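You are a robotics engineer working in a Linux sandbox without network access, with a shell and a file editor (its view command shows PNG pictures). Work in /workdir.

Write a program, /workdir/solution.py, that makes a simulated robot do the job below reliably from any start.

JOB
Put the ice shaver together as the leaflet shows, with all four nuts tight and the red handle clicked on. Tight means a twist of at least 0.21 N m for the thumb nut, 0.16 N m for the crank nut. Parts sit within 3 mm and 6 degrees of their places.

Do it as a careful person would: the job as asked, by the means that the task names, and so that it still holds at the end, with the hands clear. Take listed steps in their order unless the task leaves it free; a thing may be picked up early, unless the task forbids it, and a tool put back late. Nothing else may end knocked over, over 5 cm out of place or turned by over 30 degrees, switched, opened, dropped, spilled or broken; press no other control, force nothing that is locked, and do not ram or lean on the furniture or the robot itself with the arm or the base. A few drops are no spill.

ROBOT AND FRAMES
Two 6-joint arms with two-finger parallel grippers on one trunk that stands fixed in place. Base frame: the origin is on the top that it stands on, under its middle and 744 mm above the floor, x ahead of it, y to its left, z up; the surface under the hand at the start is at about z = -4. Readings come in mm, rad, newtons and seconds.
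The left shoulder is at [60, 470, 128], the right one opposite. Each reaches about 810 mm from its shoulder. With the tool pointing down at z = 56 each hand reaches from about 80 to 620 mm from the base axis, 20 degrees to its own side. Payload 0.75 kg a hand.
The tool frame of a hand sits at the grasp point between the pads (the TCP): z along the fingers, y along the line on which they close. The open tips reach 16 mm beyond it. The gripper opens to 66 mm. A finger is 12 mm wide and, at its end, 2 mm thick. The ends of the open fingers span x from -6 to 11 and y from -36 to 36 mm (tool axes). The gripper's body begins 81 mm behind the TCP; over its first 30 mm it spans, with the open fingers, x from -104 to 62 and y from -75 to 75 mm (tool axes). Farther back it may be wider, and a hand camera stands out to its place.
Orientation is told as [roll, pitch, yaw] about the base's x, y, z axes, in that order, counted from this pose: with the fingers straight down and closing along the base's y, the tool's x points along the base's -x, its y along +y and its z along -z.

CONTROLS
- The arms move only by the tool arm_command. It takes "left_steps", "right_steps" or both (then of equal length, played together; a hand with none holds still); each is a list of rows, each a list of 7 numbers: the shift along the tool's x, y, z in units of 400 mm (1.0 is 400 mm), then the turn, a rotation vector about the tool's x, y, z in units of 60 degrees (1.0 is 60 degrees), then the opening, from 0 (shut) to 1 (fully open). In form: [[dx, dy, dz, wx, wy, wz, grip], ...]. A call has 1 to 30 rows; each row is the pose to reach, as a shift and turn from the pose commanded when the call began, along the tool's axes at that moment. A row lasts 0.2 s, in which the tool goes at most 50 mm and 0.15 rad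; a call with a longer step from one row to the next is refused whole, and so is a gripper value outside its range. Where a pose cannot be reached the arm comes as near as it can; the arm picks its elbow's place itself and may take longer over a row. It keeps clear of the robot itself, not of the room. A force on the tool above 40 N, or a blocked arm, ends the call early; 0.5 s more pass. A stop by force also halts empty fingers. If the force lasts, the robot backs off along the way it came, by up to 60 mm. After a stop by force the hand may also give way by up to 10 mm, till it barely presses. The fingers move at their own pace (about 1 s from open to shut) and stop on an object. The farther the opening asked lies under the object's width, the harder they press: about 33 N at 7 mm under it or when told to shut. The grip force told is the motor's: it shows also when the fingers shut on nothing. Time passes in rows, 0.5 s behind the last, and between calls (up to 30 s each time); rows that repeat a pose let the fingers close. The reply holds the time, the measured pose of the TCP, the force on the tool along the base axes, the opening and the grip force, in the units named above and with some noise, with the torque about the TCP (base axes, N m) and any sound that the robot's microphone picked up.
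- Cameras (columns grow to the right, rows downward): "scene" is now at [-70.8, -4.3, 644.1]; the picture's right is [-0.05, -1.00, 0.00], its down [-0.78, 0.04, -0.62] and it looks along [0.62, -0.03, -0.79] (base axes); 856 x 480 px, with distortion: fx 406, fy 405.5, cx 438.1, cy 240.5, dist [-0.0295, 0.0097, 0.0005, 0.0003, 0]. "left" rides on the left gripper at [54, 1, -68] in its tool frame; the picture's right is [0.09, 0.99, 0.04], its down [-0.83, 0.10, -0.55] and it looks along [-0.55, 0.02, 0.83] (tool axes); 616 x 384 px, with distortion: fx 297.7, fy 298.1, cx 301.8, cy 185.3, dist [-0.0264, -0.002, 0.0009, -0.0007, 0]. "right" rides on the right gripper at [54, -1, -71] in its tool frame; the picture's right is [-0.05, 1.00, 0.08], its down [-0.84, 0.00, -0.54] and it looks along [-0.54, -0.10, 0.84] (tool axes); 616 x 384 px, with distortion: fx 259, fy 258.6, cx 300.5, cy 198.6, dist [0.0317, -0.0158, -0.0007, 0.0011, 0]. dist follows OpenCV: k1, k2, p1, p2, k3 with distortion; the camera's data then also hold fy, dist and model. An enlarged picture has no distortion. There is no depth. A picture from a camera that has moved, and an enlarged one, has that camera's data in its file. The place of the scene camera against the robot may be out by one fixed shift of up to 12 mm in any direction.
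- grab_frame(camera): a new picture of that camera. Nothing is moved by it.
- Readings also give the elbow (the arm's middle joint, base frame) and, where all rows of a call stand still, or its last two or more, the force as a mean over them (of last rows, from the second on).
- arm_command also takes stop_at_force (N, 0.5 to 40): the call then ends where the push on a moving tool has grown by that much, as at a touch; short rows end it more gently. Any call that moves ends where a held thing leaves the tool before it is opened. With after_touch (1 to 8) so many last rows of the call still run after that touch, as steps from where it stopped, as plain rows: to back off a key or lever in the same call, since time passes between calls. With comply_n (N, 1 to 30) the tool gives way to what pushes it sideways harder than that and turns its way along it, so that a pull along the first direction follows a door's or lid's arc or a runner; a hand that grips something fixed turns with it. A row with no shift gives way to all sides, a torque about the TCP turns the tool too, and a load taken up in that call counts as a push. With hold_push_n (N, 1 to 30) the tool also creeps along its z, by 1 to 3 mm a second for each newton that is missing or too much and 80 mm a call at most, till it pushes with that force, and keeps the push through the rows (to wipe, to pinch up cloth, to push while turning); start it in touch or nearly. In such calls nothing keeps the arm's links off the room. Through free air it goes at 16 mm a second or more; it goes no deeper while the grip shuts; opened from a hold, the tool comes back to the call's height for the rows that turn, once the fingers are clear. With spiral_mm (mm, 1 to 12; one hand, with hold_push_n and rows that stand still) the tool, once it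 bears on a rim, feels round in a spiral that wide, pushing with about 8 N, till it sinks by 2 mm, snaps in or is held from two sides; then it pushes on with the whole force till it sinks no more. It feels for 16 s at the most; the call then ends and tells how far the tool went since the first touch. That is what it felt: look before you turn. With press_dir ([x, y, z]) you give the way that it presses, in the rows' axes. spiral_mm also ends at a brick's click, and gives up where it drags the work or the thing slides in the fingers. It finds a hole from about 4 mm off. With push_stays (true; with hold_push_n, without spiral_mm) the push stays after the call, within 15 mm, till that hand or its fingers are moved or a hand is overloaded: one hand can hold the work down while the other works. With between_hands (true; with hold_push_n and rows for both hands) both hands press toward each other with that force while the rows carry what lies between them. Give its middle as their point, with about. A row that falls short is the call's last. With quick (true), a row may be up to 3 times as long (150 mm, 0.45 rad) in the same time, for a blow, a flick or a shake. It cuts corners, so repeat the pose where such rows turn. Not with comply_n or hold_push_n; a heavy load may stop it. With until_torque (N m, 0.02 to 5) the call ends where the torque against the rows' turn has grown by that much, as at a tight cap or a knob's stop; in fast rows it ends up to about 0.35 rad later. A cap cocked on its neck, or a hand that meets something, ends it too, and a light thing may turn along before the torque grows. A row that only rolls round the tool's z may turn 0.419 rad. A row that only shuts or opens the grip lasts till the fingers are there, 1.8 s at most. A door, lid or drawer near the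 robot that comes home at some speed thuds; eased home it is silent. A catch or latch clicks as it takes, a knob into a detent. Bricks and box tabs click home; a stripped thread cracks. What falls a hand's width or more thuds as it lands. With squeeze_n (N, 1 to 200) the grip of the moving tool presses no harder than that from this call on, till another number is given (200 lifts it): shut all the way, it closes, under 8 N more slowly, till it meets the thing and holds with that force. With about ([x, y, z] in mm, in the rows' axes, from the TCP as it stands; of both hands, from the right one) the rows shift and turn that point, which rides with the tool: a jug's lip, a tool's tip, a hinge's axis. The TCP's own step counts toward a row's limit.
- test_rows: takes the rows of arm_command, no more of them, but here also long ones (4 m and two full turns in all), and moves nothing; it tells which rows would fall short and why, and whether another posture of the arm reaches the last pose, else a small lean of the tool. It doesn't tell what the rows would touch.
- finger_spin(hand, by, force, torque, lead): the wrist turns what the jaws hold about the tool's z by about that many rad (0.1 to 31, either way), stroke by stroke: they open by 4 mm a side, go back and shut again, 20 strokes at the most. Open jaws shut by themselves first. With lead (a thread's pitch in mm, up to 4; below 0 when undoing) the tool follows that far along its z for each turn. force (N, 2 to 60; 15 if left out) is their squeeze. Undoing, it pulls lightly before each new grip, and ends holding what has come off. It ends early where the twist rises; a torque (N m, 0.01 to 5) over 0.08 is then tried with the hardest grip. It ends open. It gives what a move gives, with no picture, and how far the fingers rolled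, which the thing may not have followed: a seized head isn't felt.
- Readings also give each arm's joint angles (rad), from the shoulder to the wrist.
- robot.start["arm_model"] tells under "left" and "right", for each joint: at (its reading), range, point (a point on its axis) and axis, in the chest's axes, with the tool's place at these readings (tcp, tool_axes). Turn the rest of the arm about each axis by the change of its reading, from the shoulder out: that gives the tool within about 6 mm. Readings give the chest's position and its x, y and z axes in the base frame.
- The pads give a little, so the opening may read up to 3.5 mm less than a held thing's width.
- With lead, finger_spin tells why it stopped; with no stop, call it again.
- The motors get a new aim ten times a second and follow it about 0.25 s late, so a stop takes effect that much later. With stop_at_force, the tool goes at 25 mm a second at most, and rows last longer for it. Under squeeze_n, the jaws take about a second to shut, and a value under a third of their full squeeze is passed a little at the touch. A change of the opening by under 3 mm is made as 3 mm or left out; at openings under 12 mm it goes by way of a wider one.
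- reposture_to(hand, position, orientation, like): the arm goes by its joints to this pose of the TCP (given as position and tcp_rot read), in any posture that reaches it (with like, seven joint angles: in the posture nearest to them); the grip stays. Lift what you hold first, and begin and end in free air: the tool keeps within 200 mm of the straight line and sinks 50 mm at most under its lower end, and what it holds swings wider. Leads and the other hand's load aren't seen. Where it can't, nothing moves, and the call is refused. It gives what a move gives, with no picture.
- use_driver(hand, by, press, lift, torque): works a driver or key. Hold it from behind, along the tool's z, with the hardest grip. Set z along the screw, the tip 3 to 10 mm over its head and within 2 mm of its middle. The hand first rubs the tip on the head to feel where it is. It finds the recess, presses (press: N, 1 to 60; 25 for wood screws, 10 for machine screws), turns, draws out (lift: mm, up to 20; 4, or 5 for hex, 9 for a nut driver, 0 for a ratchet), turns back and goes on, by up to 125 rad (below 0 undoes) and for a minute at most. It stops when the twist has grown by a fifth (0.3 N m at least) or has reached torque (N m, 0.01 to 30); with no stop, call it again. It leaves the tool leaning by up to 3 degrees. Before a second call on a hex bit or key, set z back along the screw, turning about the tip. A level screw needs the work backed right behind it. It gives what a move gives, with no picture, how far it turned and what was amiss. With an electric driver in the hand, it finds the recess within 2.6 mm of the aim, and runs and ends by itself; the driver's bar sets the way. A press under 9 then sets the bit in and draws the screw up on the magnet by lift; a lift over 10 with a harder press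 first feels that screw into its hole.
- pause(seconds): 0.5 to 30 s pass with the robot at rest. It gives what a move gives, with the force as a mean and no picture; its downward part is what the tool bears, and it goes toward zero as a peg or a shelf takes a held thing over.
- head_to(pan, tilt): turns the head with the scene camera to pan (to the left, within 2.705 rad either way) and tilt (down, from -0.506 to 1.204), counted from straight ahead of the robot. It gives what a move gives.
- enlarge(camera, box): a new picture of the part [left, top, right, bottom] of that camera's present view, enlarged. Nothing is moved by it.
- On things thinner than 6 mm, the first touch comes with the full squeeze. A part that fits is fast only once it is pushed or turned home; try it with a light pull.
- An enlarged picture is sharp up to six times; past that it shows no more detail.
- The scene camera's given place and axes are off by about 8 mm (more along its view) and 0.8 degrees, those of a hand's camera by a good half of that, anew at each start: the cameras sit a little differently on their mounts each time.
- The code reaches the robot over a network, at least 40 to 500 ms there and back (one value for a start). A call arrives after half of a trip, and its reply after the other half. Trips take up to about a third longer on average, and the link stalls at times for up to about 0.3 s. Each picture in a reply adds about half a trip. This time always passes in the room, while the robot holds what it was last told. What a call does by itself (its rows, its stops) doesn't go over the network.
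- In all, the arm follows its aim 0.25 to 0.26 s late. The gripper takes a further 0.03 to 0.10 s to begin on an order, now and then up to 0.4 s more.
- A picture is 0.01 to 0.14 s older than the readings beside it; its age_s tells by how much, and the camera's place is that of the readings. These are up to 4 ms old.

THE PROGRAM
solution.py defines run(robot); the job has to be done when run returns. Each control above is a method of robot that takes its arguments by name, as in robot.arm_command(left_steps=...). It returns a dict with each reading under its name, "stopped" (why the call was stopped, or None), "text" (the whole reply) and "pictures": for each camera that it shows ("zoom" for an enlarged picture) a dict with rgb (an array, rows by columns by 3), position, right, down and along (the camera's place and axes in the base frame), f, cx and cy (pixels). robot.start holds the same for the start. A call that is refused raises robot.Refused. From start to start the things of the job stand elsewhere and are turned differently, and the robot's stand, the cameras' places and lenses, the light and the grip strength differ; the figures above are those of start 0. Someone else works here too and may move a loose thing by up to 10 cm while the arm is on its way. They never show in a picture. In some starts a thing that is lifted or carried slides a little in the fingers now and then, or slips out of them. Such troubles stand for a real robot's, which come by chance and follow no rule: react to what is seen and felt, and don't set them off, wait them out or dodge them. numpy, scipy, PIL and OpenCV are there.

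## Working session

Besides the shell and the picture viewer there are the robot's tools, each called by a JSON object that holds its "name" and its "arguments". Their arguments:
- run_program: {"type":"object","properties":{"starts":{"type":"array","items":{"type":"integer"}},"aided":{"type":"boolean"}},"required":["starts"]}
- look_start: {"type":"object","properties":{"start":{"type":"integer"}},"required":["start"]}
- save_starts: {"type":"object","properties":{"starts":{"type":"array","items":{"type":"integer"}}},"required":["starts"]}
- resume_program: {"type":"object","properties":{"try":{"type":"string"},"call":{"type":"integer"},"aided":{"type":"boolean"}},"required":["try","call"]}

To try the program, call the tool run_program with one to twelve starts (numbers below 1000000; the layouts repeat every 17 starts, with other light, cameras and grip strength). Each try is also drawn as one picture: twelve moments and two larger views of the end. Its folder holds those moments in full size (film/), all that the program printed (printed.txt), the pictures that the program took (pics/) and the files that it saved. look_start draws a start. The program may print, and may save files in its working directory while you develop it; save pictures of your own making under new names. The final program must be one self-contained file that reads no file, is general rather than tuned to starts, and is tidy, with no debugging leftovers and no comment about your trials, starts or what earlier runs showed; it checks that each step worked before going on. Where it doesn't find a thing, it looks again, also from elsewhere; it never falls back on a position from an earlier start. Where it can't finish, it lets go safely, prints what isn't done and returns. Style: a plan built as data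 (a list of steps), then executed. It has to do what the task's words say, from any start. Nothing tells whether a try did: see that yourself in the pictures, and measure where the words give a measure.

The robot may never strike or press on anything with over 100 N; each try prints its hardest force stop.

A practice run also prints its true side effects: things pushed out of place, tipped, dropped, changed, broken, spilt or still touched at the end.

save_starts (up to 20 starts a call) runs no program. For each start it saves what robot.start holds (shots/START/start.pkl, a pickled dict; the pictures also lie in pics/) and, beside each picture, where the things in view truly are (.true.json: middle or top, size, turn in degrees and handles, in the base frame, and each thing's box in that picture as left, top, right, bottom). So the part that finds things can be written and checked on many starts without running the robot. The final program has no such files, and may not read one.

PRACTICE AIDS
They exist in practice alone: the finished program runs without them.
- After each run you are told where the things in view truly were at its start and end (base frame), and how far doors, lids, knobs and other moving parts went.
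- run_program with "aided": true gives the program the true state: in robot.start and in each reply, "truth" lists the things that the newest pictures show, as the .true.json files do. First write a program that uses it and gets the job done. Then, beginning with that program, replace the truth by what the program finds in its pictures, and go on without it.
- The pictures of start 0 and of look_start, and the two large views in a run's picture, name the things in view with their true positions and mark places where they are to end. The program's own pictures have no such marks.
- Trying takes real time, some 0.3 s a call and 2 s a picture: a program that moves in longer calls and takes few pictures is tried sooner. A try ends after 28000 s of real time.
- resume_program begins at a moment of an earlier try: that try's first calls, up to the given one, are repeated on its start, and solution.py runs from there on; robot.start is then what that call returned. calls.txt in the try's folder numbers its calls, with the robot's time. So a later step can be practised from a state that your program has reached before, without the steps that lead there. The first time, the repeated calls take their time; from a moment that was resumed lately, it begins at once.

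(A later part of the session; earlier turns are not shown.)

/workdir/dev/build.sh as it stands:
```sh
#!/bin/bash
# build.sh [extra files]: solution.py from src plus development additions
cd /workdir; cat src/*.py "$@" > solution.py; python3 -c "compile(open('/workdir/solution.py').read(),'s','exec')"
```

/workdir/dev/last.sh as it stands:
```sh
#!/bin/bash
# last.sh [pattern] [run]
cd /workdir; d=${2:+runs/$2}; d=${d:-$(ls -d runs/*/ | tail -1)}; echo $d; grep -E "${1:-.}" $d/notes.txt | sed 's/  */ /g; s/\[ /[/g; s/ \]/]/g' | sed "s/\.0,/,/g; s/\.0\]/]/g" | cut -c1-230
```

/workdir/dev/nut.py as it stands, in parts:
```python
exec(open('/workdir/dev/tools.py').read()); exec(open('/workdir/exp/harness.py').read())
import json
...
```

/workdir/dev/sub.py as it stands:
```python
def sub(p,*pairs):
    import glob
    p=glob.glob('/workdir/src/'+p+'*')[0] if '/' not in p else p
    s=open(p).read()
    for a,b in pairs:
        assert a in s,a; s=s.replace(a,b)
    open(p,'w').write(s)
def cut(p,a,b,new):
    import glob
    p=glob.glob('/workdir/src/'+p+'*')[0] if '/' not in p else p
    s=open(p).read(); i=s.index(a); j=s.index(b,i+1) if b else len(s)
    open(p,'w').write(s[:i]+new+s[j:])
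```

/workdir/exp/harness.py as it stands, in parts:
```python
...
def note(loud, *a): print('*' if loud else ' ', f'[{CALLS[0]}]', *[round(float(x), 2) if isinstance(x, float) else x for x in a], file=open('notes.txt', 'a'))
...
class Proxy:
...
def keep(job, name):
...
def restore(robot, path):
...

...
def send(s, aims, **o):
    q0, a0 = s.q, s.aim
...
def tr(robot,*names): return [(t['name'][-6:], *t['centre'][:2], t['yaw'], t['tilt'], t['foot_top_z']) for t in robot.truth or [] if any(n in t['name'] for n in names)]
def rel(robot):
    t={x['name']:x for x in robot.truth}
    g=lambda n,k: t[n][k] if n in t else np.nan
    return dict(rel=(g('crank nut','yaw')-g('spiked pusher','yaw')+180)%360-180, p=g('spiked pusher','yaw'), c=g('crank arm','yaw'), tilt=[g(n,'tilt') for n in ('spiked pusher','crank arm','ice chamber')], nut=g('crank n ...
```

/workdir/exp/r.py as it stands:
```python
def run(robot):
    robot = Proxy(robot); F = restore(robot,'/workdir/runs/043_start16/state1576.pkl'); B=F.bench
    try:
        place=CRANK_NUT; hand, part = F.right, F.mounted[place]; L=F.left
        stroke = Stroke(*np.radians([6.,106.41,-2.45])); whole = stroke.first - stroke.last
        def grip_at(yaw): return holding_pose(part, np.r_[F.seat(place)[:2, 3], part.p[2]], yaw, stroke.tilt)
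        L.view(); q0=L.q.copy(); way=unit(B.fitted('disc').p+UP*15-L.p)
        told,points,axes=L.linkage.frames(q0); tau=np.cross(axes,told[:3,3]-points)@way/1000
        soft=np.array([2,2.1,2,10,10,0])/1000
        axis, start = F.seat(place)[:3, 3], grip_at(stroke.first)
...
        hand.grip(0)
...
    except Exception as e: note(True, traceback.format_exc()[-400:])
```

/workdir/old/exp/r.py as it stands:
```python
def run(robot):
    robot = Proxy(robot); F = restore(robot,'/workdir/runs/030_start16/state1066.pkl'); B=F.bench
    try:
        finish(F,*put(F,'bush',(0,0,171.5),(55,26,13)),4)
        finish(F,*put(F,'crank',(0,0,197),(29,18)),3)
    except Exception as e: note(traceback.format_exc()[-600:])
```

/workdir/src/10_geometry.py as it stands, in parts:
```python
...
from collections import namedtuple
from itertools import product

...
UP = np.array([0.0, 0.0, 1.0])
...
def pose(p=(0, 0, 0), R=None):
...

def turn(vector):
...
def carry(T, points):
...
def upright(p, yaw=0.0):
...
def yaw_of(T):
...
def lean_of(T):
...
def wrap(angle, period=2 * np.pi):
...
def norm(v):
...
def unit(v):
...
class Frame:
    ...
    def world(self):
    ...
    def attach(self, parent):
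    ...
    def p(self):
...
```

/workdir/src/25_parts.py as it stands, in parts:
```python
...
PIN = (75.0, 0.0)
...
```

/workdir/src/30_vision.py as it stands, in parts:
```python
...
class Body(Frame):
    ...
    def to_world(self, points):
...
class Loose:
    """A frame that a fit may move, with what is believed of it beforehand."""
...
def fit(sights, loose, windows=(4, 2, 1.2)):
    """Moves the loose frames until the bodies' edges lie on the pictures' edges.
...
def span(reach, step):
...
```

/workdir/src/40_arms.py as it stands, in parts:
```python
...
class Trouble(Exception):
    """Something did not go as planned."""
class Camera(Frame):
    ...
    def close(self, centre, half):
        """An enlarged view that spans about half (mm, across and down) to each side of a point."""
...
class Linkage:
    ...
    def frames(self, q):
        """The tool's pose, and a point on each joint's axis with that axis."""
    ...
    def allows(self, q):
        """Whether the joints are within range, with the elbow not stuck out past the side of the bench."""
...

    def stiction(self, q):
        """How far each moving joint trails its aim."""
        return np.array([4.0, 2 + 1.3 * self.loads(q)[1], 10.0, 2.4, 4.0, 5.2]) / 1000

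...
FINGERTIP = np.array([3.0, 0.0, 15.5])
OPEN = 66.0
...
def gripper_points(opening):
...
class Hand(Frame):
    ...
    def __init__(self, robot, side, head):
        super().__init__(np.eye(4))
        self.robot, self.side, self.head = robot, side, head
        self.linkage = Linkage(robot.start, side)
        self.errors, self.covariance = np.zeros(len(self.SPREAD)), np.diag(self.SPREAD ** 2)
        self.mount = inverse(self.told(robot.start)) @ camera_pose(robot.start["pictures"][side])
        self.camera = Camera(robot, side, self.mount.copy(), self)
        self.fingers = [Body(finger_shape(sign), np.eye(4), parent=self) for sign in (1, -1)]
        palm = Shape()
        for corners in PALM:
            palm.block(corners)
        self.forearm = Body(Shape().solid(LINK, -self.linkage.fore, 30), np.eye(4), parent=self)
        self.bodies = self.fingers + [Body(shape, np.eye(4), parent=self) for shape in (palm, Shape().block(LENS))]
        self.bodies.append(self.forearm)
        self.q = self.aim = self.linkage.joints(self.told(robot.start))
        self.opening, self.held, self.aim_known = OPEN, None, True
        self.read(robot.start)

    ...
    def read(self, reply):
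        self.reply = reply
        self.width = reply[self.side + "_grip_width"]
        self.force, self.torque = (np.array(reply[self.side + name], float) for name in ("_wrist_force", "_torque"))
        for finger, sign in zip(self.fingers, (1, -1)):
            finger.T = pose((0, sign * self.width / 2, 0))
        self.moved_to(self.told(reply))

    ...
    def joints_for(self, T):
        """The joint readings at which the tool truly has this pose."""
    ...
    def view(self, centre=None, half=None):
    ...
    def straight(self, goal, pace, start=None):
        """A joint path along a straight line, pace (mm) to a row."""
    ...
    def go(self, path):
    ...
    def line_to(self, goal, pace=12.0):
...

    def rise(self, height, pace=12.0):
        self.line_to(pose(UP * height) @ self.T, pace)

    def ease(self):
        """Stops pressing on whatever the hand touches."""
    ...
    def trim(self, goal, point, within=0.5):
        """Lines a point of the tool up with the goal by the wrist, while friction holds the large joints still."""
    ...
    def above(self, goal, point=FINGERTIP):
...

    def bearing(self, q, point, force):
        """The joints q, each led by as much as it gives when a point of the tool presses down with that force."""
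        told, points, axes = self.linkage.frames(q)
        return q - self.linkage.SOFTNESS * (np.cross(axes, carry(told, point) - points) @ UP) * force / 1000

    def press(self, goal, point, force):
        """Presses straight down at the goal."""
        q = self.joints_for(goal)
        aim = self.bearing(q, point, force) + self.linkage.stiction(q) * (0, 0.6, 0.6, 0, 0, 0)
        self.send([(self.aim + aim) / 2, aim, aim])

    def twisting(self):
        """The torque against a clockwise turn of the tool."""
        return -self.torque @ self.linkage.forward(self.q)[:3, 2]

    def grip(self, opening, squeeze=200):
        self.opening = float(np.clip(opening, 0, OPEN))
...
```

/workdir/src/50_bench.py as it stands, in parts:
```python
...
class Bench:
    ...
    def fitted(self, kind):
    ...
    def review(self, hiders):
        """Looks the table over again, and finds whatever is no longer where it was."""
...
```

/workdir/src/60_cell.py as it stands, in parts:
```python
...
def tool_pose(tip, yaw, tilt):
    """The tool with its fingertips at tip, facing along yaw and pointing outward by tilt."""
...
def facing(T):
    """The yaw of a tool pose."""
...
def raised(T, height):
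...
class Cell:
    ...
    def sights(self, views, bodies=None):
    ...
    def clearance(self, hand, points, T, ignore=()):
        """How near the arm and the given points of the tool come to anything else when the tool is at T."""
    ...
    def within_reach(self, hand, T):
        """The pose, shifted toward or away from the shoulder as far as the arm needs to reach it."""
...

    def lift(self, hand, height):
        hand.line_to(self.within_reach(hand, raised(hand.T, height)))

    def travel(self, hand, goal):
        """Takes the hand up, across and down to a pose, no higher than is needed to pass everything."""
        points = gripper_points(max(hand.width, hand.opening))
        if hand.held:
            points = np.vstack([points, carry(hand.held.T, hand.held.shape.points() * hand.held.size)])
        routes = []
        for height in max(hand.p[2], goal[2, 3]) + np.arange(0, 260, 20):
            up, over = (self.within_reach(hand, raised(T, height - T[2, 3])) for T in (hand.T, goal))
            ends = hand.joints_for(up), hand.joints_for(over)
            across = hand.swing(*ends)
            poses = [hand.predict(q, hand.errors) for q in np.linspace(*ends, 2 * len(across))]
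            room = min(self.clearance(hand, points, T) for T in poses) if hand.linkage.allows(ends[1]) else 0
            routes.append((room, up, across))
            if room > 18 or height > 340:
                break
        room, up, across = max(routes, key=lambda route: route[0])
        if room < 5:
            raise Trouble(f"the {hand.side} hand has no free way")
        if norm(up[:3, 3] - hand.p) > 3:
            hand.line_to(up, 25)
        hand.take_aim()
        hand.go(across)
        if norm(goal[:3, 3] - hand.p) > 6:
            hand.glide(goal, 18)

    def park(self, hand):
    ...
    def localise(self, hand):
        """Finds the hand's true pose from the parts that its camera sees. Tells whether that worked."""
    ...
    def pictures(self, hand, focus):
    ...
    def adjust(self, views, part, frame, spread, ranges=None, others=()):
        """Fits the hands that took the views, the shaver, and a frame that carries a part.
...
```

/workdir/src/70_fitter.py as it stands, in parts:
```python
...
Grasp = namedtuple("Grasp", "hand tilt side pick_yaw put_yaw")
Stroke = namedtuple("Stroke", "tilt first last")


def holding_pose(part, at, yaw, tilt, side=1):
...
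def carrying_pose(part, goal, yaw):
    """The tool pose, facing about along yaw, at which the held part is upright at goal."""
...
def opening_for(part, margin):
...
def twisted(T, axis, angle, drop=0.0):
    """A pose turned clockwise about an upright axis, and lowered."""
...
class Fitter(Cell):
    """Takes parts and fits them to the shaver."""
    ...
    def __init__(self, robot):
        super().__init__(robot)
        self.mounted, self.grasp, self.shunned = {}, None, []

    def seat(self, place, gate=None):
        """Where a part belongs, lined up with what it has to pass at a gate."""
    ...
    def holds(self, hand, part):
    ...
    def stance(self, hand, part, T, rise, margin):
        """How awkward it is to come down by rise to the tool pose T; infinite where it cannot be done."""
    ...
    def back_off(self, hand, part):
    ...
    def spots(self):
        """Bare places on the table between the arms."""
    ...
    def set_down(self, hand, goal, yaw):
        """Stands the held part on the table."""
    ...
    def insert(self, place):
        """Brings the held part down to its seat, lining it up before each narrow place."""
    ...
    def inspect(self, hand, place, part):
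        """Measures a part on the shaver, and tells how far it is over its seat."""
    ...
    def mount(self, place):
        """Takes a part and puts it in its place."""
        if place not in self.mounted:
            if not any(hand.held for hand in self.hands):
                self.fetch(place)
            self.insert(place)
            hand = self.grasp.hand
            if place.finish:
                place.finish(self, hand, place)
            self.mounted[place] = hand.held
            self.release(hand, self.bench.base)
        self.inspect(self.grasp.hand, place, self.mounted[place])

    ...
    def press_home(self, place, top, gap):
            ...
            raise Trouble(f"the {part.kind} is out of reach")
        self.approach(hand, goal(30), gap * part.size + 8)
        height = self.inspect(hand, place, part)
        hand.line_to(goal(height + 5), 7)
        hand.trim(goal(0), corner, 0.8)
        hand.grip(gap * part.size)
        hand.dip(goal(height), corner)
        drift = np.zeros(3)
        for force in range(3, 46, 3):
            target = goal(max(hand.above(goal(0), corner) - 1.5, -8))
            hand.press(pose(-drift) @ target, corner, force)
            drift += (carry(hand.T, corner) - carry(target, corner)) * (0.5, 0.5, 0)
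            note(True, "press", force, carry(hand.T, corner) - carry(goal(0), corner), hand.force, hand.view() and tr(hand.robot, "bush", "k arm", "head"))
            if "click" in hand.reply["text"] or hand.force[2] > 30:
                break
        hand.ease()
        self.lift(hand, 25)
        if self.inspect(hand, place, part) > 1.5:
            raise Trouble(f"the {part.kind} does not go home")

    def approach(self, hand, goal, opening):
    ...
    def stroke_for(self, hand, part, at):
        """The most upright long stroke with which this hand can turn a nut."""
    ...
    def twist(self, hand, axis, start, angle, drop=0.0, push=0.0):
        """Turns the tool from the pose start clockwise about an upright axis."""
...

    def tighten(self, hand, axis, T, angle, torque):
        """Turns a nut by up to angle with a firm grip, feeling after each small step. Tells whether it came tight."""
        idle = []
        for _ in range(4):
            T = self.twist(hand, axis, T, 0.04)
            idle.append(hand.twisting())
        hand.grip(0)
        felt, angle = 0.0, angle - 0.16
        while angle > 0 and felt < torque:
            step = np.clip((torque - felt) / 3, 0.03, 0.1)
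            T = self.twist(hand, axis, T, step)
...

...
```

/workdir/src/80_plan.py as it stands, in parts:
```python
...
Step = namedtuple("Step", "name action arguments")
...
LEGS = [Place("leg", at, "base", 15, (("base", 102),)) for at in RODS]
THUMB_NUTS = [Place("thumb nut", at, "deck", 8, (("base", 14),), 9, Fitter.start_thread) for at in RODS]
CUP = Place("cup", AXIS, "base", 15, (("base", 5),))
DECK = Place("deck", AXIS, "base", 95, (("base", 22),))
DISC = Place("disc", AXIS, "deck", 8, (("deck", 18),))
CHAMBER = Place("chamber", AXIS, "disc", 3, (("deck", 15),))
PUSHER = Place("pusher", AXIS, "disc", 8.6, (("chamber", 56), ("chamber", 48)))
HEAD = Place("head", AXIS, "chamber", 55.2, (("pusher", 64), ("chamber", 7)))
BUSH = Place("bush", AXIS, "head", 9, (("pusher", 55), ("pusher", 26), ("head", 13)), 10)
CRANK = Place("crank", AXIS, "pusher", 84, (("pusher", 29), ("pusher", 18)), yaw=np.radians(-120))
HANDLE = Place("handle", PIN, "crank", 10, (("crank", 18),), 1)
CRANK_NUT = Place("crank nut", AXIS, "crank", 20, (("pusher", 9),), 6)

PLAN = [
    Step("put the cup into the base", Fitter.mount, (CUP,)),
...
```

```bash
cd /workdir && dev/last.sh '^\*|^[^ ]|File|STATE' | tr -d "'"
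```

```text
runs/044_start16/
* [1577] [0.42 -0.45 -0.79] [0.08 0.49 0.2 0.05 -0.18 0.] [-6.1 6.4 0.1]
* [1582] force 0 [0.11 0.1 0.1] [349.62 -18.16 209.08] [-2. 2.5 3.3] [-0.15 -0.16 -0.16]
* [1584] 0.25 [10.6 9.8 9.4] [-2.1, 2.3, 4] {rel: -22, p: -171, c: 135, tilt: [1, 2, 0], nut: [382, -79, 222]}
* [1586] 0.24 [9.5 10.9 9.7] [-1.7, 1.5, 3.4] {rel: -22, p: -175, c: 135, tilt: [1, 2, 0], nut: [382, -80, 222]}
* [1588] 0.22 [7.1 7.5 7.6] [-0.8, 1.4, 4.4] {rel: -22, p: -180, c: 135, tilt: [1, 2, 0], nut: [382, -80, 222]}
* [1590] 0.26 [2.3 3. 3.6] [0.1, 0.5, 3.9] {rel: -22, p: 176, c: 135, tilt: [1, 2, 0], nut: [382, -80, 222]}
* [1592] 0.2 [11.1 12.8 9.6] [-0.9, -0.2, 3.1] {rel: -22, p: 171, c: 135, tilt: [1, 2, 0], nut: [382, -80, 222]}
* [1594] 0.28 [10.9 11.2 8.7] [-1.8, 0.8, 2.6] {rel: -23, p: 168, c: 135, tilt: [1, 2, 0], nut: [383, -79, 222]}
* [1596] 0.36 [2.9 0.5 11.7] [-1.2, 0.1, 2.5] {rel: -23, p: 164, c: 135, tilt: [1, 2, 0], nut: [382, -79, 222]}
* [1598] 0.31 [1.8 1.1 9.8] [-0.9, 1.4, 2.3] {rel: -23, p: 160, c: 134, tilt: [1, 2, 0], nut: [382, -80, 222]}
* [1606] 1.9 {rel: -23, p: 160, c: 134, tilt: [1, 2, 0], nut: [382, -80, 222]}
 [1606] === STATE k t 1935.7 cpu 2
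* [1611] force 6 [0.1 0.11 0.12] [350.39 -17.98 209.07] [-2.1 2.8 7.5] [0.21 0.04 0.04]
* [1613] 0.33 [3.1 2.2 0.1] [-1.8, 3.1, 6] {rel: -24, p: 160, c: 134, tilt: [1, 2, 0], nut: [383, -80, 222]}
* [1615] 0.38 [11.4 11.8 8.] [-1.3, 3.3, 6.7] {rel: -24, p: 157, c: 134, tilt: [1, 2, 0], nut: [383, -80, 222]}
* [1617] 0.33 [10.1 9.5 4.4] [-2.3, 2.9, 6.6] {rel: -23, p: 153, c: 134, tilt: [1, 2, 0], nut: [383, -80, 222]}
* [1619] 0.41 [9. 9.4 4.8] [-1.3, 2.6, 6.1] {rel: -25, p: 150, c: 134, tilt: [1, 2, 0], nut: [383, -80, 222]}
* [1621] 0.43 [-2.8 -4.3 0.6] [-1.2, 2.9, 6.2] {rel: -27, p: 149, c: 134, tilt: [1, 2, 0], nut: [383, -80, 222]}
* [1623] 0.48 [5.6 4.8 3.1] [-1.8, 4.1, 7.4] {rel: -28, p: 146, c: 134, tilt: [1, 2, 0], nut: [383, -80, 222]}
* [1625] 0.54 [1. -1.5 -0.8] [-2.1, 4.5, 6.7] {rel: -28, p: 144, c: 133, tilt: [1, 2, 0], nut: [383, -80, 222]}
* [1627] 0.51 [5.9 5.1 3.] [-1.8, 4.9, 6] {rel: -29, p: 143, c: 132, tilt: [1, 2, 0], nut: [383, -80, 222]}
* [1635] 2.11 {rel: -30, p: 143, c: 132, tilt: [1, 2, 0], nut: [383, -80, 222]}
 [1636] === STATE k t 1958.9 cpu 3
* [1641] force 12 [0.08 0.1 0.12] [352.83 -15.33 209.26] [-1.9 3.6 11.2] [0.13 -0.05 0.12]
* [1643] 0.57 [2.4 1. 0.1] [-1.9, 5, 10.1] {rel: -30, p: 142, c: 132, tilt: [1, 2, 0], nut: [383, -81, 222]}
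* [1651] 2.18 {rel: -29, p: 141, c: 132, tilt: [1, 2, 0], nut: [383, -80, 222]}
 [1652] === STATE k t 1970.9 cpu 4
* [1657] force 18 [0.07 0.15 0.11] [353.09 -14.75 209.31] [0.3 2.1 9.5] [-0.47 -0.2 -0.24]
* [1659] 0.51 [8. 6.8 4.8] [-0.3, 2.1, 10.3] {rel: -29, p: 140, c: 131, tilt: [1, 2, 0], nut: [383, -81, 222]}
* [1661] 0.6 [7.7 7.8 4.3] [-0.5, 4.3, 9.9] {rel: -30, p: 138, c: 130, tilt: [1, 2, 0], nut: [383, -81, 222]}
* [1669] 2.24 {rel: -30, p: 138, c: 130, tilt: [1, 2, 0], nut: [383, -80, 222]}
 [1669] === STATE k t 1982.0 cpu 6
* [1674] force 26 [0.08 0.11 0.12] [355.89 -12.8 209.58] [-3.4 5.8 12.7] [-0.64 -0.2 -0.32]
* [1676] 0.36 [3.4 3.2 0.4] [-2.8, 4.9, 14] {rel: -30, p: 137, c: 130, tilt: [1, 2, 0], nut: [384, -81, 222]}
* [1678] 0.45 [8.1 8.4 5.7] [-3, 6.4, 14] {rel: -30, p: 136, c: 130, tilt: [1, 3, 0], nut: [383, -82, 222]}
* [1680] 0.56 [11.4 11.6 8.1] [-3.3, 7, 13.3] {rel: -30, p: 134, c: 129, tilt: [1, 3, 1], nut: [383, -82, 222]}
* [1688] 2.17 {rel: -30, p: 133, c: 128, tilt: [1, 2, 0], nut: [383, -81, 222]}
 [1690] === STATE k t 1998.8 cpu 7
```

```bash
cd /workdir && python3 - <<'E'
s=open('exp/r.py').read()
i=s.index('def run(robot)')
open('exp/harness.py','a').write(s[:i])
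open('exp/r.py','w').write('''def run(robot):
    robot = Proxy(robot); F = restore(robot,'/workdir/runs/043_start16/state1576.pkl'); B=F.bench
    try:
        place=CRANK_NUT; hand, part = F.right, F.mounted[place]; L=F.left
        stroke = Stroke(*np.radians([6.,106.41,-2.45])); whole = stroke.first - stroke.last
        def grip_at(yaw): return holding_pose(part, np.r_[F.seat(place)[:2, 3], part.p[2]], yaw, stroke.tilt)
        L.view(); q0=L.q.copy(); way=unit(B.fitted('disc').p+UP*15-L.p)
        told,points,axes=L.linkage.frames(q0); tau=np.cross(axes,told[:3,3]-points)@way/1000
        soft=np.array([2,2.1,2,10,10,0])/1000
        axis, start = F.seat(place)[:3, 3], grip_at(stroke.first)
        T=F.twist(hand,axis,start,0.9); idle=[]
        for d in (.04,.04,.04,-.04,-.04,-.04,-.04):
            T=F.twist(hand,axis,T,d); idle.append(hand.twisting())
        hand.grip(0)
        L.send([q0+soft*tau*12+np.clip(tau*10,-1,1)*L.linkage.stiction(q0)]*2)
        note(True,np.array(idle),L.force)
        for d in [-.06]*11+[.05]*26:
            T=F.twist(hand,axis,T,d,0,8); hand.view(); r=rel(robot); note(True,hand.twisting(),hand.reply['left_wrist_force'][2],r['rel'],r['p'],r['c'],r['tilt'])
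            if hand.twisting()>0.58: break
    except Exception as e: note(True, traceback.format_exc()[-400:])
''')
E
dev/build.sh exp/harness.py exp/r.py
```

```text
(no output)
```

{"name": "resume_program", "arguments": {"try": "043_start16", "call": 1576, "aided": true}}

```text
start 16: the program ran to its end; ended at 1956 s after 59 calls; force stops 0; side effects: shaver crank is still touched; shaver top is still touched; shaver knob is still touched; picture: runs/045_start16/film.png
truly, at the start (base frame, mm): shaver base middle [384.0, -79.0, 55.0], turned -104.0 degrees; steel ice cup middle [309.0, 69.0, 31.0], turned -121.0 degrees; shaver leg middle [470.0, 309.0, 45.0], turned -155.0 degrees; shaver leg middle [424.0, 298.0, 45.0], turned -117.0 degrees; shaver leg middle [368.0, 272.0, 45.0], turned -110.0 degrees; shaver deck middle [436.0, 174.0, 18.0], turned 93.0 degrees; grating disc middle [457.0, -280.0, 13.0], turned -127.0 degrees; ice chamber middle [461.0, -383.0, 36.0], turned -100.0 degrees; spiked pusher middle [461.0, -450.0, 64.0], turned 128.0 degrees; chamber head middle [385.0, -363.0, 16.0], turned -113.0 degrees; brass bush middle [392.0, -276.0, 16.0], turned -91.0 degrees; crank arm middle [327.0, -303.0, 26.0], turned -89.0 degrees; thumb nut middle [281.0, 274.0, 12.0], turned -50.0 degrees; thumb nut middle [284.0, 215.0, 12.0], turned 155.0 degrees; thumb nut middle [333.0, -381.0, 12.0], turned 33.0 degrees; crank nut middle [308.0, 140.0, 12.0], turned 139.0 degrees
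truly, at the end (base frame, mm): shaver base middle [384.0, -79.0, 55.0], turned -104.0 degrees; steel ice cup middle [385.0, -77.0, 39.0], turned -138.0 degrees; shaver leg middle [333.0, -133.0, 53.0], turned 100.0 degrees; shaver leg middle [364.0, -8.0, 53.0], turned 124.0 degrees; shaver leg middle [456.0, -97.0, 53.0], turned 129.0 degrees; shaver deck middle [379.0, -62.0, 106.0], turned 16.0 degrees; grating disc middle [384.0, -79.0, 109.0], turned -127.0 degrees; ice chamber middle [384.0, -81.0, 136.0], turned -4.0 degrees; spiked pusher middle [384.0, -81.0, 166.0], turned -170.0 degrees; chamber head middle [384.0, -81.0, 171.0], turned -92.0 degrees; brass bush middle [384.0, -81.0, 180.0], turned -85.0 degrees; crank arm middle [359.0, -55.0, 206.0], turned 133.0 degrees; thumb nut middle [363.0, -8.0, 108.0], turned 46.0 degrees; thumb nut middle [456.0, -96.0, 108.0], turned -73.0 degrees; thumb nut middle [333.0, -132.0, 108.0], turned 28.0 degrees; crank nut middle [383.0, -81.0, 222.0], turned 166.0 degrees
```

```bash
cd /workdir && dev/last.sh '^\*|^[^ ]|File|STATE' | tr -d "'"
```

```text
runs/045_start16/
* [1587] [0.08 0.08 0.1 -0.1 -0.09 -0.14 -0.1] [-4.7 5.7 7.4]
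* [1589] -0.2 7.2 -21.0 -168.0 135.0 [1, 2, 0]
* [1591] -0.3 7.5 -21.0 -168.0 135.0 [1, 2, 0]
* [1593] -0.34 7.6 -19.0 -167.0 136.0 [1, 2, 0]
* [1595] -0.32 9.2 -17.0 -166.0 136.0 [1, 2, 0]
* [1597] -0.23 7.9 -14.0 -166.0 136.0 [1, 2, 0]
* [1599] -0.19 9.2 -11.0 -165.0 136.0 [1, 2, 0]
* [1601] -0.19 7.8 -8.0 -165.0 136.0 [1, 2, 0]
* [1603] -0.16 8.5 -4.0 -165.0 136.0 [1, 2, 0]
* [1605] -0.15 7.9 -1.0 -165.0 136.0 [1, 2, 0]
* [1607] -0.2 8.2 3.0 -165.0 136.0 [1, 2, 0]
* [1609] -0.17 8.0 6.0 -165.0 136.0 [1, 2, 0]
* [1611] 0.3 8.8 4.0 -165.0 136.0 [1, 2, 0]
* [1613] 0.3 9.0 2.0 -166.0 135.0 [1, 3, 0]
* [1615] 0.35 8.2 -1.0 -166.0 135.0 [1, 3, 1]
* [1617] 0.39 8.9 -4.0 -166.0 135.0 [1, 2, 0]
* [1619] 0.34 7.8 -7.0 -166.0 135.0 [1, 2, 0]
* [1621] 0.4 9.4 -9.0 -166.0 135.0 [1, 2, 0]
* [1623] 0.31 8.4 -12.0 -166.0 135.0 [1, 2, 0]
* [1625] 0.38 7.6 -15.0 -166.0 135.0 [1, 2, 0]
* [1627] 0.37 9.3 -17.0 -167.0 134.0 [1, 2, 0]
* [1629] 0.51 8.2 -18.0 -168.0 134.0 [1, 2, 0]
* [1631] 0.48 9.1 -21.0 -168.0 134.0 [1, 2, 0]
* [1633] 0.58 9.8 -23.0 -169.0 134.0 [1, 2, 0]
* [1635] 0.6 9.3 -24.0 -170.0 133.0 [1, 2, 0]
```

```bash
cd /workdir && python3 - <<'E'
exec(open('dev/sub.py').read())
cut('40','    def bearing(self','    def twisting','''    def bearing(self, q, point, force):
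        """The joints q, each led by as much as it gives when a point of the tool presses down with that force."""
        return q + self.linkage.SOFTNESS * self.linkage.torques(q, point, -UP * force)

    def press(self, goal, point, force):
        """Presses straight down at the goal."""
        q = self.joints_for(goal)
        aim = self.bearing(q, point, force) + self.linkage.stiction(q) * (0, 0.6, 0.6, 0, 0, 0)
        self.send([(self.aim + aim) / 2, aim, aim])

    def push(self, q, force):
        """Leans on what the hand holds at the joints q, with a force along the room's axes."""
        torques = self.linkage.torques(q, (0, 0, 0), force)
        self.send([q + self.linkage.SOFTNESS * torques + self.linkage.stiction(q) * np.clip(2 * torques, -1, 1)])

''')
sub('40',('''    def stiction(self, q):''','''    def torques(self, q, point, force):
        """The torque at each joint with which a point of the tool exerts a force (N m)."""
        T, points, axes = self.frames(q)
        return np.cross(axes, carry(T, point) - points) @ force / 1000

    def stiction(self, q):'''),
('''    def rise(self, height, pace=12.0):
        self.line_to(pose(UP * height) @ self.T, pace)

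''',''),
('self.opening, self.held, self.aim_known = OPEN, None, True','self.opening, self.held, self.aim_known, self.snaps = OPEN, None, True, 0'),
('''        self.reply = reply
''','''        self.reply = reply
        self.snaps += any(sound in reply.get("text", "") for sound in ("snap", "click"))
'''))
sub('60',('''        hand.line_to(self.within_reach(hand, raised(hand.T, height)))
''','''        """Takes the hand straight up, drawing it in only where the arm's reach ends."""
        stages = np.linspace(0, height, int(abs(height) / 25) + 2)[1:]
        poses = [hand.T] + [self.within_reach(hand, raised(hand.T, stage)) for stage in stages]
        hand.go([q for start, end in zip(poses, poses[1:]) for q in hand.straight(end, pace, start)])
'''),('def lift(self, hand, height):','def lift(self, hand, height, pace=13.0):'),
('''            hand.line_to(up, 25)''','''            self.lift(hand, up[2, 3] - hand.p[2], 26)'''))
cut('70','    def tighten(self',None,'''    def tighten(self, hand, axis, T, angle, torque, push):
        """Turns a nut by up to angle with a firm grip, feeling after each small step. Tells whether it came tight."""
        idle = []
        for _ in range(4):
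            T = self.twist(hand, axis, T, 0.04)
            idle.append(hand.twisting())
        hand.grip(0)
        felt, angle = 0.0, angle - 0.16
        while angle > 0 and felt < torque:
            if self.pinch and felt > 0.1:
                self.lean_on_crank()
            step = np.clip((torque - felt) / 3, 0.03, 0.1)
            T = self.twist(hand, axis, T, step, 0, push)
            felt, angle = hand.twisting() - np.mean(idle), angle - step
            note(False, "felt", angle, felt, np.mean(idle), *((self.pinch.force, hand.reply["left_wrist_force"][2], rel(hand)) if self.pinch else ()))
        return felt >= torque

    def screw(self, place, torque, push=0.0):
        """Runs a nut down its thread in quick strokes, bearing down by push, then tightens it by feel."""
        hand, part = self.right, self.mounted[place]
        stroke = self.stroke_for(hand, part, self.seat(place)[:3, 3])
        whole, expected = stroke.first - stroke.last, np.inf
        note(False, "stroke", np.degrees(stroke))

        def grip_at(yaw):
            return holding_pose(part, np.r_[self.seat(place)[:2, 3], part.p[2]], yaw, stroke.tilt)

        self.approach(hand, raised(grip_at(stroke.first - whole / 2), 32), opening_for(part, 4))
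        self.inspect(hand, place, part)
        hand.line_to(grip_at(stroke.first - whole / 2), 7)
        while expected > -3:
            hand.ease()
            hand.grip(opening_for(part, 4))
            angle = wrap(stroke.first - facing(hand.T) - 2.8) + 2.8
            self.twist(hand, self.seat(place)[:3, 3], grip_at(stroke.first - angle), -angle)
            height = self.inspect(hand, place, part)
            expected = min(expected, height)
            if height > expected + 2.5:
                break
            axis, start = self.seat(place)[:3, 3], grip_at(stroke.first)
            hand.trim(start, FINGERTIP, 1.2)
            angle = min(whole, (expected - 0.5) / self.LEAD)
            if angle > min(1.2, 0.9 * whole):
                hand.grip(0, 200 if push else 8)
                self.twist(hand, axis, start, angle, self.LEAD * angle, push)
                part.T = raised(part.T, -self.LEAD * angle)
            elif self.tighten(hand, axis, start, whole, torque, 0.7 * push):
                self.back_off(hand, part)
                if self.inspect(hand, place, part) < 2.5:
                    return
                break
            else:
                angle = whole
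            expected -= 0.8 * self.LEAD * angle
        raise Trouble(f"the {part.kind} does not come tight")

    # the crank

    def find_crank(self, hand):
        """Finds which way the crank points, since it turns freely with the shaft."""
        crank = self.bench.fitted("crank")
        views, start, tries = self.pictures(hand, crank.p), crank.T, []
        for angle in span(np.pi, 0.035):
            crank.T = twisted(start, start[:3, 3], angle)
            tries.append((self.seen(views, crank, 3.0).sum(), crank.T))
        crank.T = max(tries, key=lambda item: item[0])[1]
        ranges = [0, 0, 0, 0, span(0.06, 0.02), span(0.06, 0.02)]
        seen = self.adjust(views, crank, crank, [0.5, 0.5, 0.1, 0.01, 0.02, 0.03], ranges)
        note(False, "crank", seen, yaw_of(crank.world()) * 57.3, lean_of(crank.world()) * 57.3, tr(hand.robot, "k arm"))
        if seen.max() < self.SEEN:
            raise Trouble("the crank is not seen")
        return crank

    def pinch_handle(self):
        """Takes the handle and the crank under it between the level fingers of the left hand."""
        hand, handle, crank = self.left, self.bench.fitted("handle"), self.bench.fitted("crank")
        points, way = gripper_points(OPEN), handle.p - hand.linkage.shoulder

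        def goal(back):
            T = tool_pose(crank.to_world((*PIN, 28)), yaw, np.pi / 2)
            return pose(carry(T, FINGERTIP), T[:3, :3] @ turn(UP * roll)) @ pose((-2, 0, -4 - back))

        self.park(self.right)
        for roll, aside in product((np.pi / 2, -np.pi / 2), (-0.6, -0.75, -0.9, -0.45, -0.3, 0.45, 0.6)):
            yaw = np.arctan2(way[1], way[0]) + aside
            if all(hand.linkage.allows(hand.joints_for(goal(back)))
                   and self.clearance(hand, points, goal(back), [crank, handle]) > 10 for back in (0, 70)):
                break
        else:
            raise Trouble("the handle is out of reach")
        hand.grip(OPEN)
        self.watcher = None
        self.travel(hand, goal(70))
        self.localise(hand)
        handle.attach(crank)
        self.find_crank(hand)
        hand.line_to(goal(32), 6)
        self.find_crank(hand)
        self.pinch = Pinch(hand.q, 0.0)
        hand.line_to(goal(0), 6)
        for _ in range(2):
            miss = hand.p - goal(0)[:3, 3]
            note(False, "at handle", miss)
            if norm(miss) > 2:
                hand.line_to(pose(-0.3 * miss) @ goal(0), 3)
        hand.grip(0)
        note(False, "pinched", hand.width / handle.size, hand.reply["left_grip_force"])
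        self.pinch, self.watcher = Pinch(hand.q, 0.0), hand
        if abs(hand.width - 50.5 * handle.size) > 4:
            raise Trouble("the fingers missed the handle")

    def click_handle(self):
        """Squeezes the handle onto the crank, which is too loosely borne to be pressed on."""
        self.pinch_handle()
        if sum(hand.snaps for hand in self.hands) == self.snaps:
            raise Trouble("the handle does not click")

    def lean_on_crank(self):
        """Leans a little harder on the handle, toward the foot of the shaft, so that the crank binds on the shaft."""
        self.pinch = Pinch(self.pinch.q, min(self.pinch.force + 0.5, 20))
        way = unit(self.bench.fitted("pusher").p + UP * 8 - self.left.p)
        self.left.push(self.pinch.q, way * self.pinch.force)

    def let_go_of_crank(self):
        hand = self.left
        hand.ease()
        hand.grip(OPEN)
        hand.line_to(hand.T @ pose((0, 0, -60)), 8)
        self.pinch = None

    def screw_crank_nut(self, place, torque, crank_place):
        """Tightens the nut on the loose shaft with the handle held, and leaves the crank pointing the right way."""
        if not self.pinch:
            self.pinch_handle()
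        self.screw(place, torque, 14)
        self.left.ease()
        crank = self.find_crank(self.right)
        astray = wrap(yaw_of(crank.world()) - yaw_of(self.seat(crank_place)))
        if 0.03 < abs(astray) < 0.5:
            self.left.line_to(twisted(self.left.T, crank.p, astray), 3)
        self.let_go_of_crank()

    # setbacks and the end

    def put_aside(self, hand):
        """Stands the held part on a bare place of the table."""
        part = hand.held
        for spot, aside in product(list(islice(self.spots(), 4)), (0, 0.5, -0.5)):
            way = spot - hand.linkage.shoulder
            yaw = np.arctan2(way[1], way[0]) + aside
            T = carrying_pose(part, upright(spot), yaw)
            if np.isfinite(self.stance(hand, part, T, 55, 4)):
                return self.set_down(hand, upright(spot), yaw)
        raise Trouble(f"there is no room for the {part.kind}")

    def clear_hands(self):
        """Takes both hands away from the work; what is held firmly and not yet fitted is kept."""
        for hand in self.hands:
            if hand.held and not self.holds(hand, hand.held):
                self.bench.parts.remove(hand.held)
                hand.held = None
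            hand.ease()
            if not hand.held and hand.opening == 0:
                hand.grip(hand.width + 9)
        if self.pinch:
            self.let_go_of_crank()
        for hand in sorted(self.hands, key=lambda hand: hand is not self.watcher):
            self.park(hand)

    def recover(self, afresh):
        """Frees the hands and finds everything again; afresh, a held part is also put down to be taken anew."""
        self.clear_hands()
        if self.bench.base:
            self.bench.review(self.left.bodies + self.right.bodies)
        for hand in self.hands:
            if afresh and hand.held:
                self.put_aside(hand)
                self.park(hand)

    def stand_back(self):
        """Clears the hands and makes sure that the shaver still stands as it was built."""
        self.clear_hands()
        view = self.bench.head.close(self.bench.base.p + UP * 130, (230, 130))
        for kind in ("head", "crank", "crank nut", "handle"):
            part = self.bench.fitted(kind)
            fit(self.sights([view], [part]), [Loose(part, [1.5, 1.5, 0.5, 0.02, 0.02, 0.05])], (7, 4, 2))
            note(True, "end", kind, self.seen([view], part), lean_of(part.world()) * 57.3)
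            if self.seen([view], part)[0] < 0.25:
                raise Trouble(f"the {kind} is not seen in its place")


''')
sub('70',('''Stroke = namedtuple("Stroke", "tilt first last")
''','''Stroke = namedtuple("Stroke", "tilt first last")
Pinch = namedtuple("Pinch", "q force")
'''),('''{}, None, []
''','''{}, None, []
        self.pinch, self.snaps = None, 0
'''),('''            self.insert(place)
''','''            self.snaps = sum(hand.snaps for hand in self.hands)
            self.insert(place)
'''),
('''        for force in range(3, 46, 3):
            target = goal(max(hand.above(goal(0), corner) - 1.5, -8))''','''        for force in range(3, 61, 3):
            target = goal(hand.above(goal(0), corner) - 1.5)'''),
('''            note(True, "press", force, carry(hand.T, corner) - carry(goal(0), corner), hand.force, hand.view() and tr(hand.robot, "bush", "k arm", "head"))
            if "click" in hand.reply["text"] or hand.force[2] > 30:
''','''            height = hand.above(goal(0), corner)
            note(False, "press", force, carry(hand.T, corner) - carry(goal(0), corner), hand.force)
            if height < -5 or hand.force[2] > (24 if height < 1 else 32):
'''))
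sub('10',('from itertools import product','from itertools import islice, product'))
cut('80','PLAN = [',None,'''# The twists to be felt lie over the 0.21 and 0.16 N m that are asked, by the noise of the reading and,
# for the crank nut, by what its collar loses on the crank.
THUMB_TWIST = 0.30
CRANK_TWIST = 0.42
TRIES = 6

PLAN = [
    Step("find the parts", Fitter.get_bearings, ()),
    Step("put the cup into the base", Fitter.mount, (CUP,)),
    *[Step(f"put leg {n} over its rod", Fitter.mount, (leg,)) for n, leg in enumerate(LEGS, 1)],
    Step("put the deck onto the legs", Fitter.mount, (DECK,)),
    *[step for n, nut in enumerate(THUMB_NUTS, 1) for step in (
        Step(f"put thumb nut {n} onto its rod", Fitter.mount, (nut,)),
        Step(f"tighten thumb nut {n}", Fitter.screw, (nut, THUMB_TWIST)))],
    Step("put the grating disc into the deck", Fitter.mount, (DISC,)),
    Step("put the chamber onto the disc", Fitter.mount, (CHAMBER,)),
    Step("put the pusher into the chamber", Fitter.mount, (PUSHER,)),
    Step("put the head onto the chamber", Fitter.mount, (HEAD,)),
    Step("put the bush into the head", Fitter.mount, (BUSH,)),
    Step("press the bush home", Fitter.press_home, (BUSH, 23, 20)),
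    Step("put the crank onto the shaft", Fitter.mount, (CRANK,)),
    Step("put the crank nut onto the shaft", Fitter.mount, (CRANK_NUT,)),
    Step("put the handle onto the crank", Fitter.mount, (HANDLE,)),
    Step("click the handle on", Fitter.click_handle, ()),
    Step("tighten the crank nut", Fitter.screw_crank_nut, (CRANK_NUT, CRANK_TWIST, CRANK)),
    Step("take the hands clear and look the shaver over", Fitter.stand_back, ()),
]


def attempt(fitter, step):
    """Carries out a step, looking again after each setback. Tells whether it got done."""
    for setbacks in range(TRIES):
        try:
            if setbacks:
                fitter.recover(afresh=setbacks % 2 == 0)
            step.action(fitter, *step.arguments)
            keep(fitter, step.name)
            return True
        except Trouble as trouble:
            print(f"{step.name}: {trouble}")
            note(True, "TROUBLE", step.name, trouble, [f.name for f in traceback.extract_tb(trouble.__traceback__)][1:], keep(fitter, "trouble"))
    return False


def run(robot):
    fitter, steps = Fitter(robot), list(PLAN)
    while steps and attempt(fitter, steps[0]):
        steps.pop(0)
    if steps:
        attempt(fitter, Step("let go safely", Fitter.recover, (True,)))
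        print("Not done:", "; ".join(step.name for step in steps))
    else:
        print("The ice shaver is put together.")
''')
s=open('exp/harness.py').read(); s=s[:s.index('def rel(robot)')]
s+='''def rel(hand):
    if not hand.robot.truth: return ''
    hand.view(); t={x['name']:x for x in hand.robot.truth}
    g=lambda n,k: t[n][k] if n in t else np.nan
    return ((g('crank nut','yaw')-g('spiked pusher','yaw')+180)%360-180, g('spiked pusher','yaw'), g('crank arm','yaw'), [g(n,'tilt') for n in ('spiked pusher','crank arm','ice chamber')])
_run = run
def run(robot):
    try: _run(Proxy(robot))
    except Exception: note(True, 'CRASH', traceback.format_exc()[-600:])
def resume(robot, path, first, last=None, recover=False, fix=None):
    robot = Proxy(robot); F = restore(robot, '/workdir/runs/' + path)
    names = [s.name for s in PLAN]; at = lambda w: next(i for i, n in enumerate(names) if w in n)
    try:
        if fix: fix(F)
        if recover: F.recover(False)
        for step in PLAN[at(first):at(last) + 1 if last else None]:
            if not attempt(F, step): break
    except Exception: note(True, 'CRASH', traceback.format_exc()[-600:])
    return F
'''
open('exp/harness.py','w').write(s)
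E
cat > exp/r.py <<'E'
TRIES=2
def run(robot):
    def fix(F):
        F.pinch,F.snaps=None,0
        for h in F.hands: h.snaps=0
    resume(robot,'041_start16/state1303.pkl','click',fix=fix)
E
dev/build.sh exp/harness.py exp/r.py
```

```text
(no output)
```

{"name": "resume_program", "arguments": {"try": "041_start16", "call": 1303, "aided": true}}

```text
start 16: the program ran to its end; ended at 2127 s after 615 calls; force stops 0; side effects: none; picture: runs/046_start16/film.png
truly, at the start (base frame, mm): shaver base middle [384.0, -79.0, 55.0], turned -104.0 degrees; steel ice cup middle [309.0, 69.0, 31.0], turned -121.0 degrees; shaver leg middle [470.0, 309.0, 45.0], turned -155.0 degrees; shaver leg middle [424.0, 298.0, 45.0], turned -117.0 degrees; shaver leg middle [368.0, 272.0, 45.0], turned -110.0 degrees; shaver deck middle [436.0, 174.0, 18.0], turned 93.0 degrees; grating disc middle [457.0, -280.0, 13.0], turned -127.0 degrees; ice chamber middle [461.0, -383.0, 36.0], turned -100.0 degrees; spiked pusher middle [461.0, -450.0, 64.0], turned 128.0 degrees; chamber head middle [385.0, -363.0, 16.0], turned -113.0 degrees; brass bush middle [392.0, -276.0, 16.0], turned -91.0 degrees; crank arm middle [327.0, -303.0, 26.0], turned -89.0 degrees; thumb nut middle [281.0, 274.0, 12.0], turned -50.0 degrees; thumb nut middle [284.0, 215.0, 12.0], turned 155.0 degrees; thumb nut middle [333.0, -381.0, 12.0], turned 33.0 degrees; crank nut middle [308.0, 140.0, 12.0], turned 139.0 degrees
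truly, at the end (base frame, mm): shaver base middle [384.0, -79.0, 55.0], turned -104.0 degrees; steel ice cup middle [385.0, -77.0, 39.0], turned -138.0 degrees; shaver leg middle [333.0, -133.0, 53.0], turned 100.0 degrees; shaver leg middle [364.0, -8.0, 53.0], turned 124.0 degrees; shaver leg middle [456.0, -97.0, 53.0], turned 129.0 degrees; shaver deck middle [379.0, -62.0, 106.0], turned 16.0 degrees; grating disc middle [385.0, -80.0, 109.0], turned -128.0 degrees; ice chamber middle [384.0, -80.0, 136.0], turned -5.0 degrees; spiked pusher middle [384.0, -80.0, 166.0], turned -37.0 degrees; chamber head middle [384.0, -80.0, 171.0], turned -94.0 degrees; brass bush middle [384.0, -80.0, 180.0], turned -87.0 degrees; crank arm middle [358.0, -54.0, 206.0], turned 135.0 degrees; thumb nut middle [363.0, -8.0, 108.0], turned 46.0 degrees; thumb nut middle [333.0, -132.0, 108.0], turned 28.0 degrees; crank nut middle [383.0, -79.0, 222.0], turned -62.0 degrees; crank handle middle [330.0, -26.0, 222.0], turned -40.0 degrees
```

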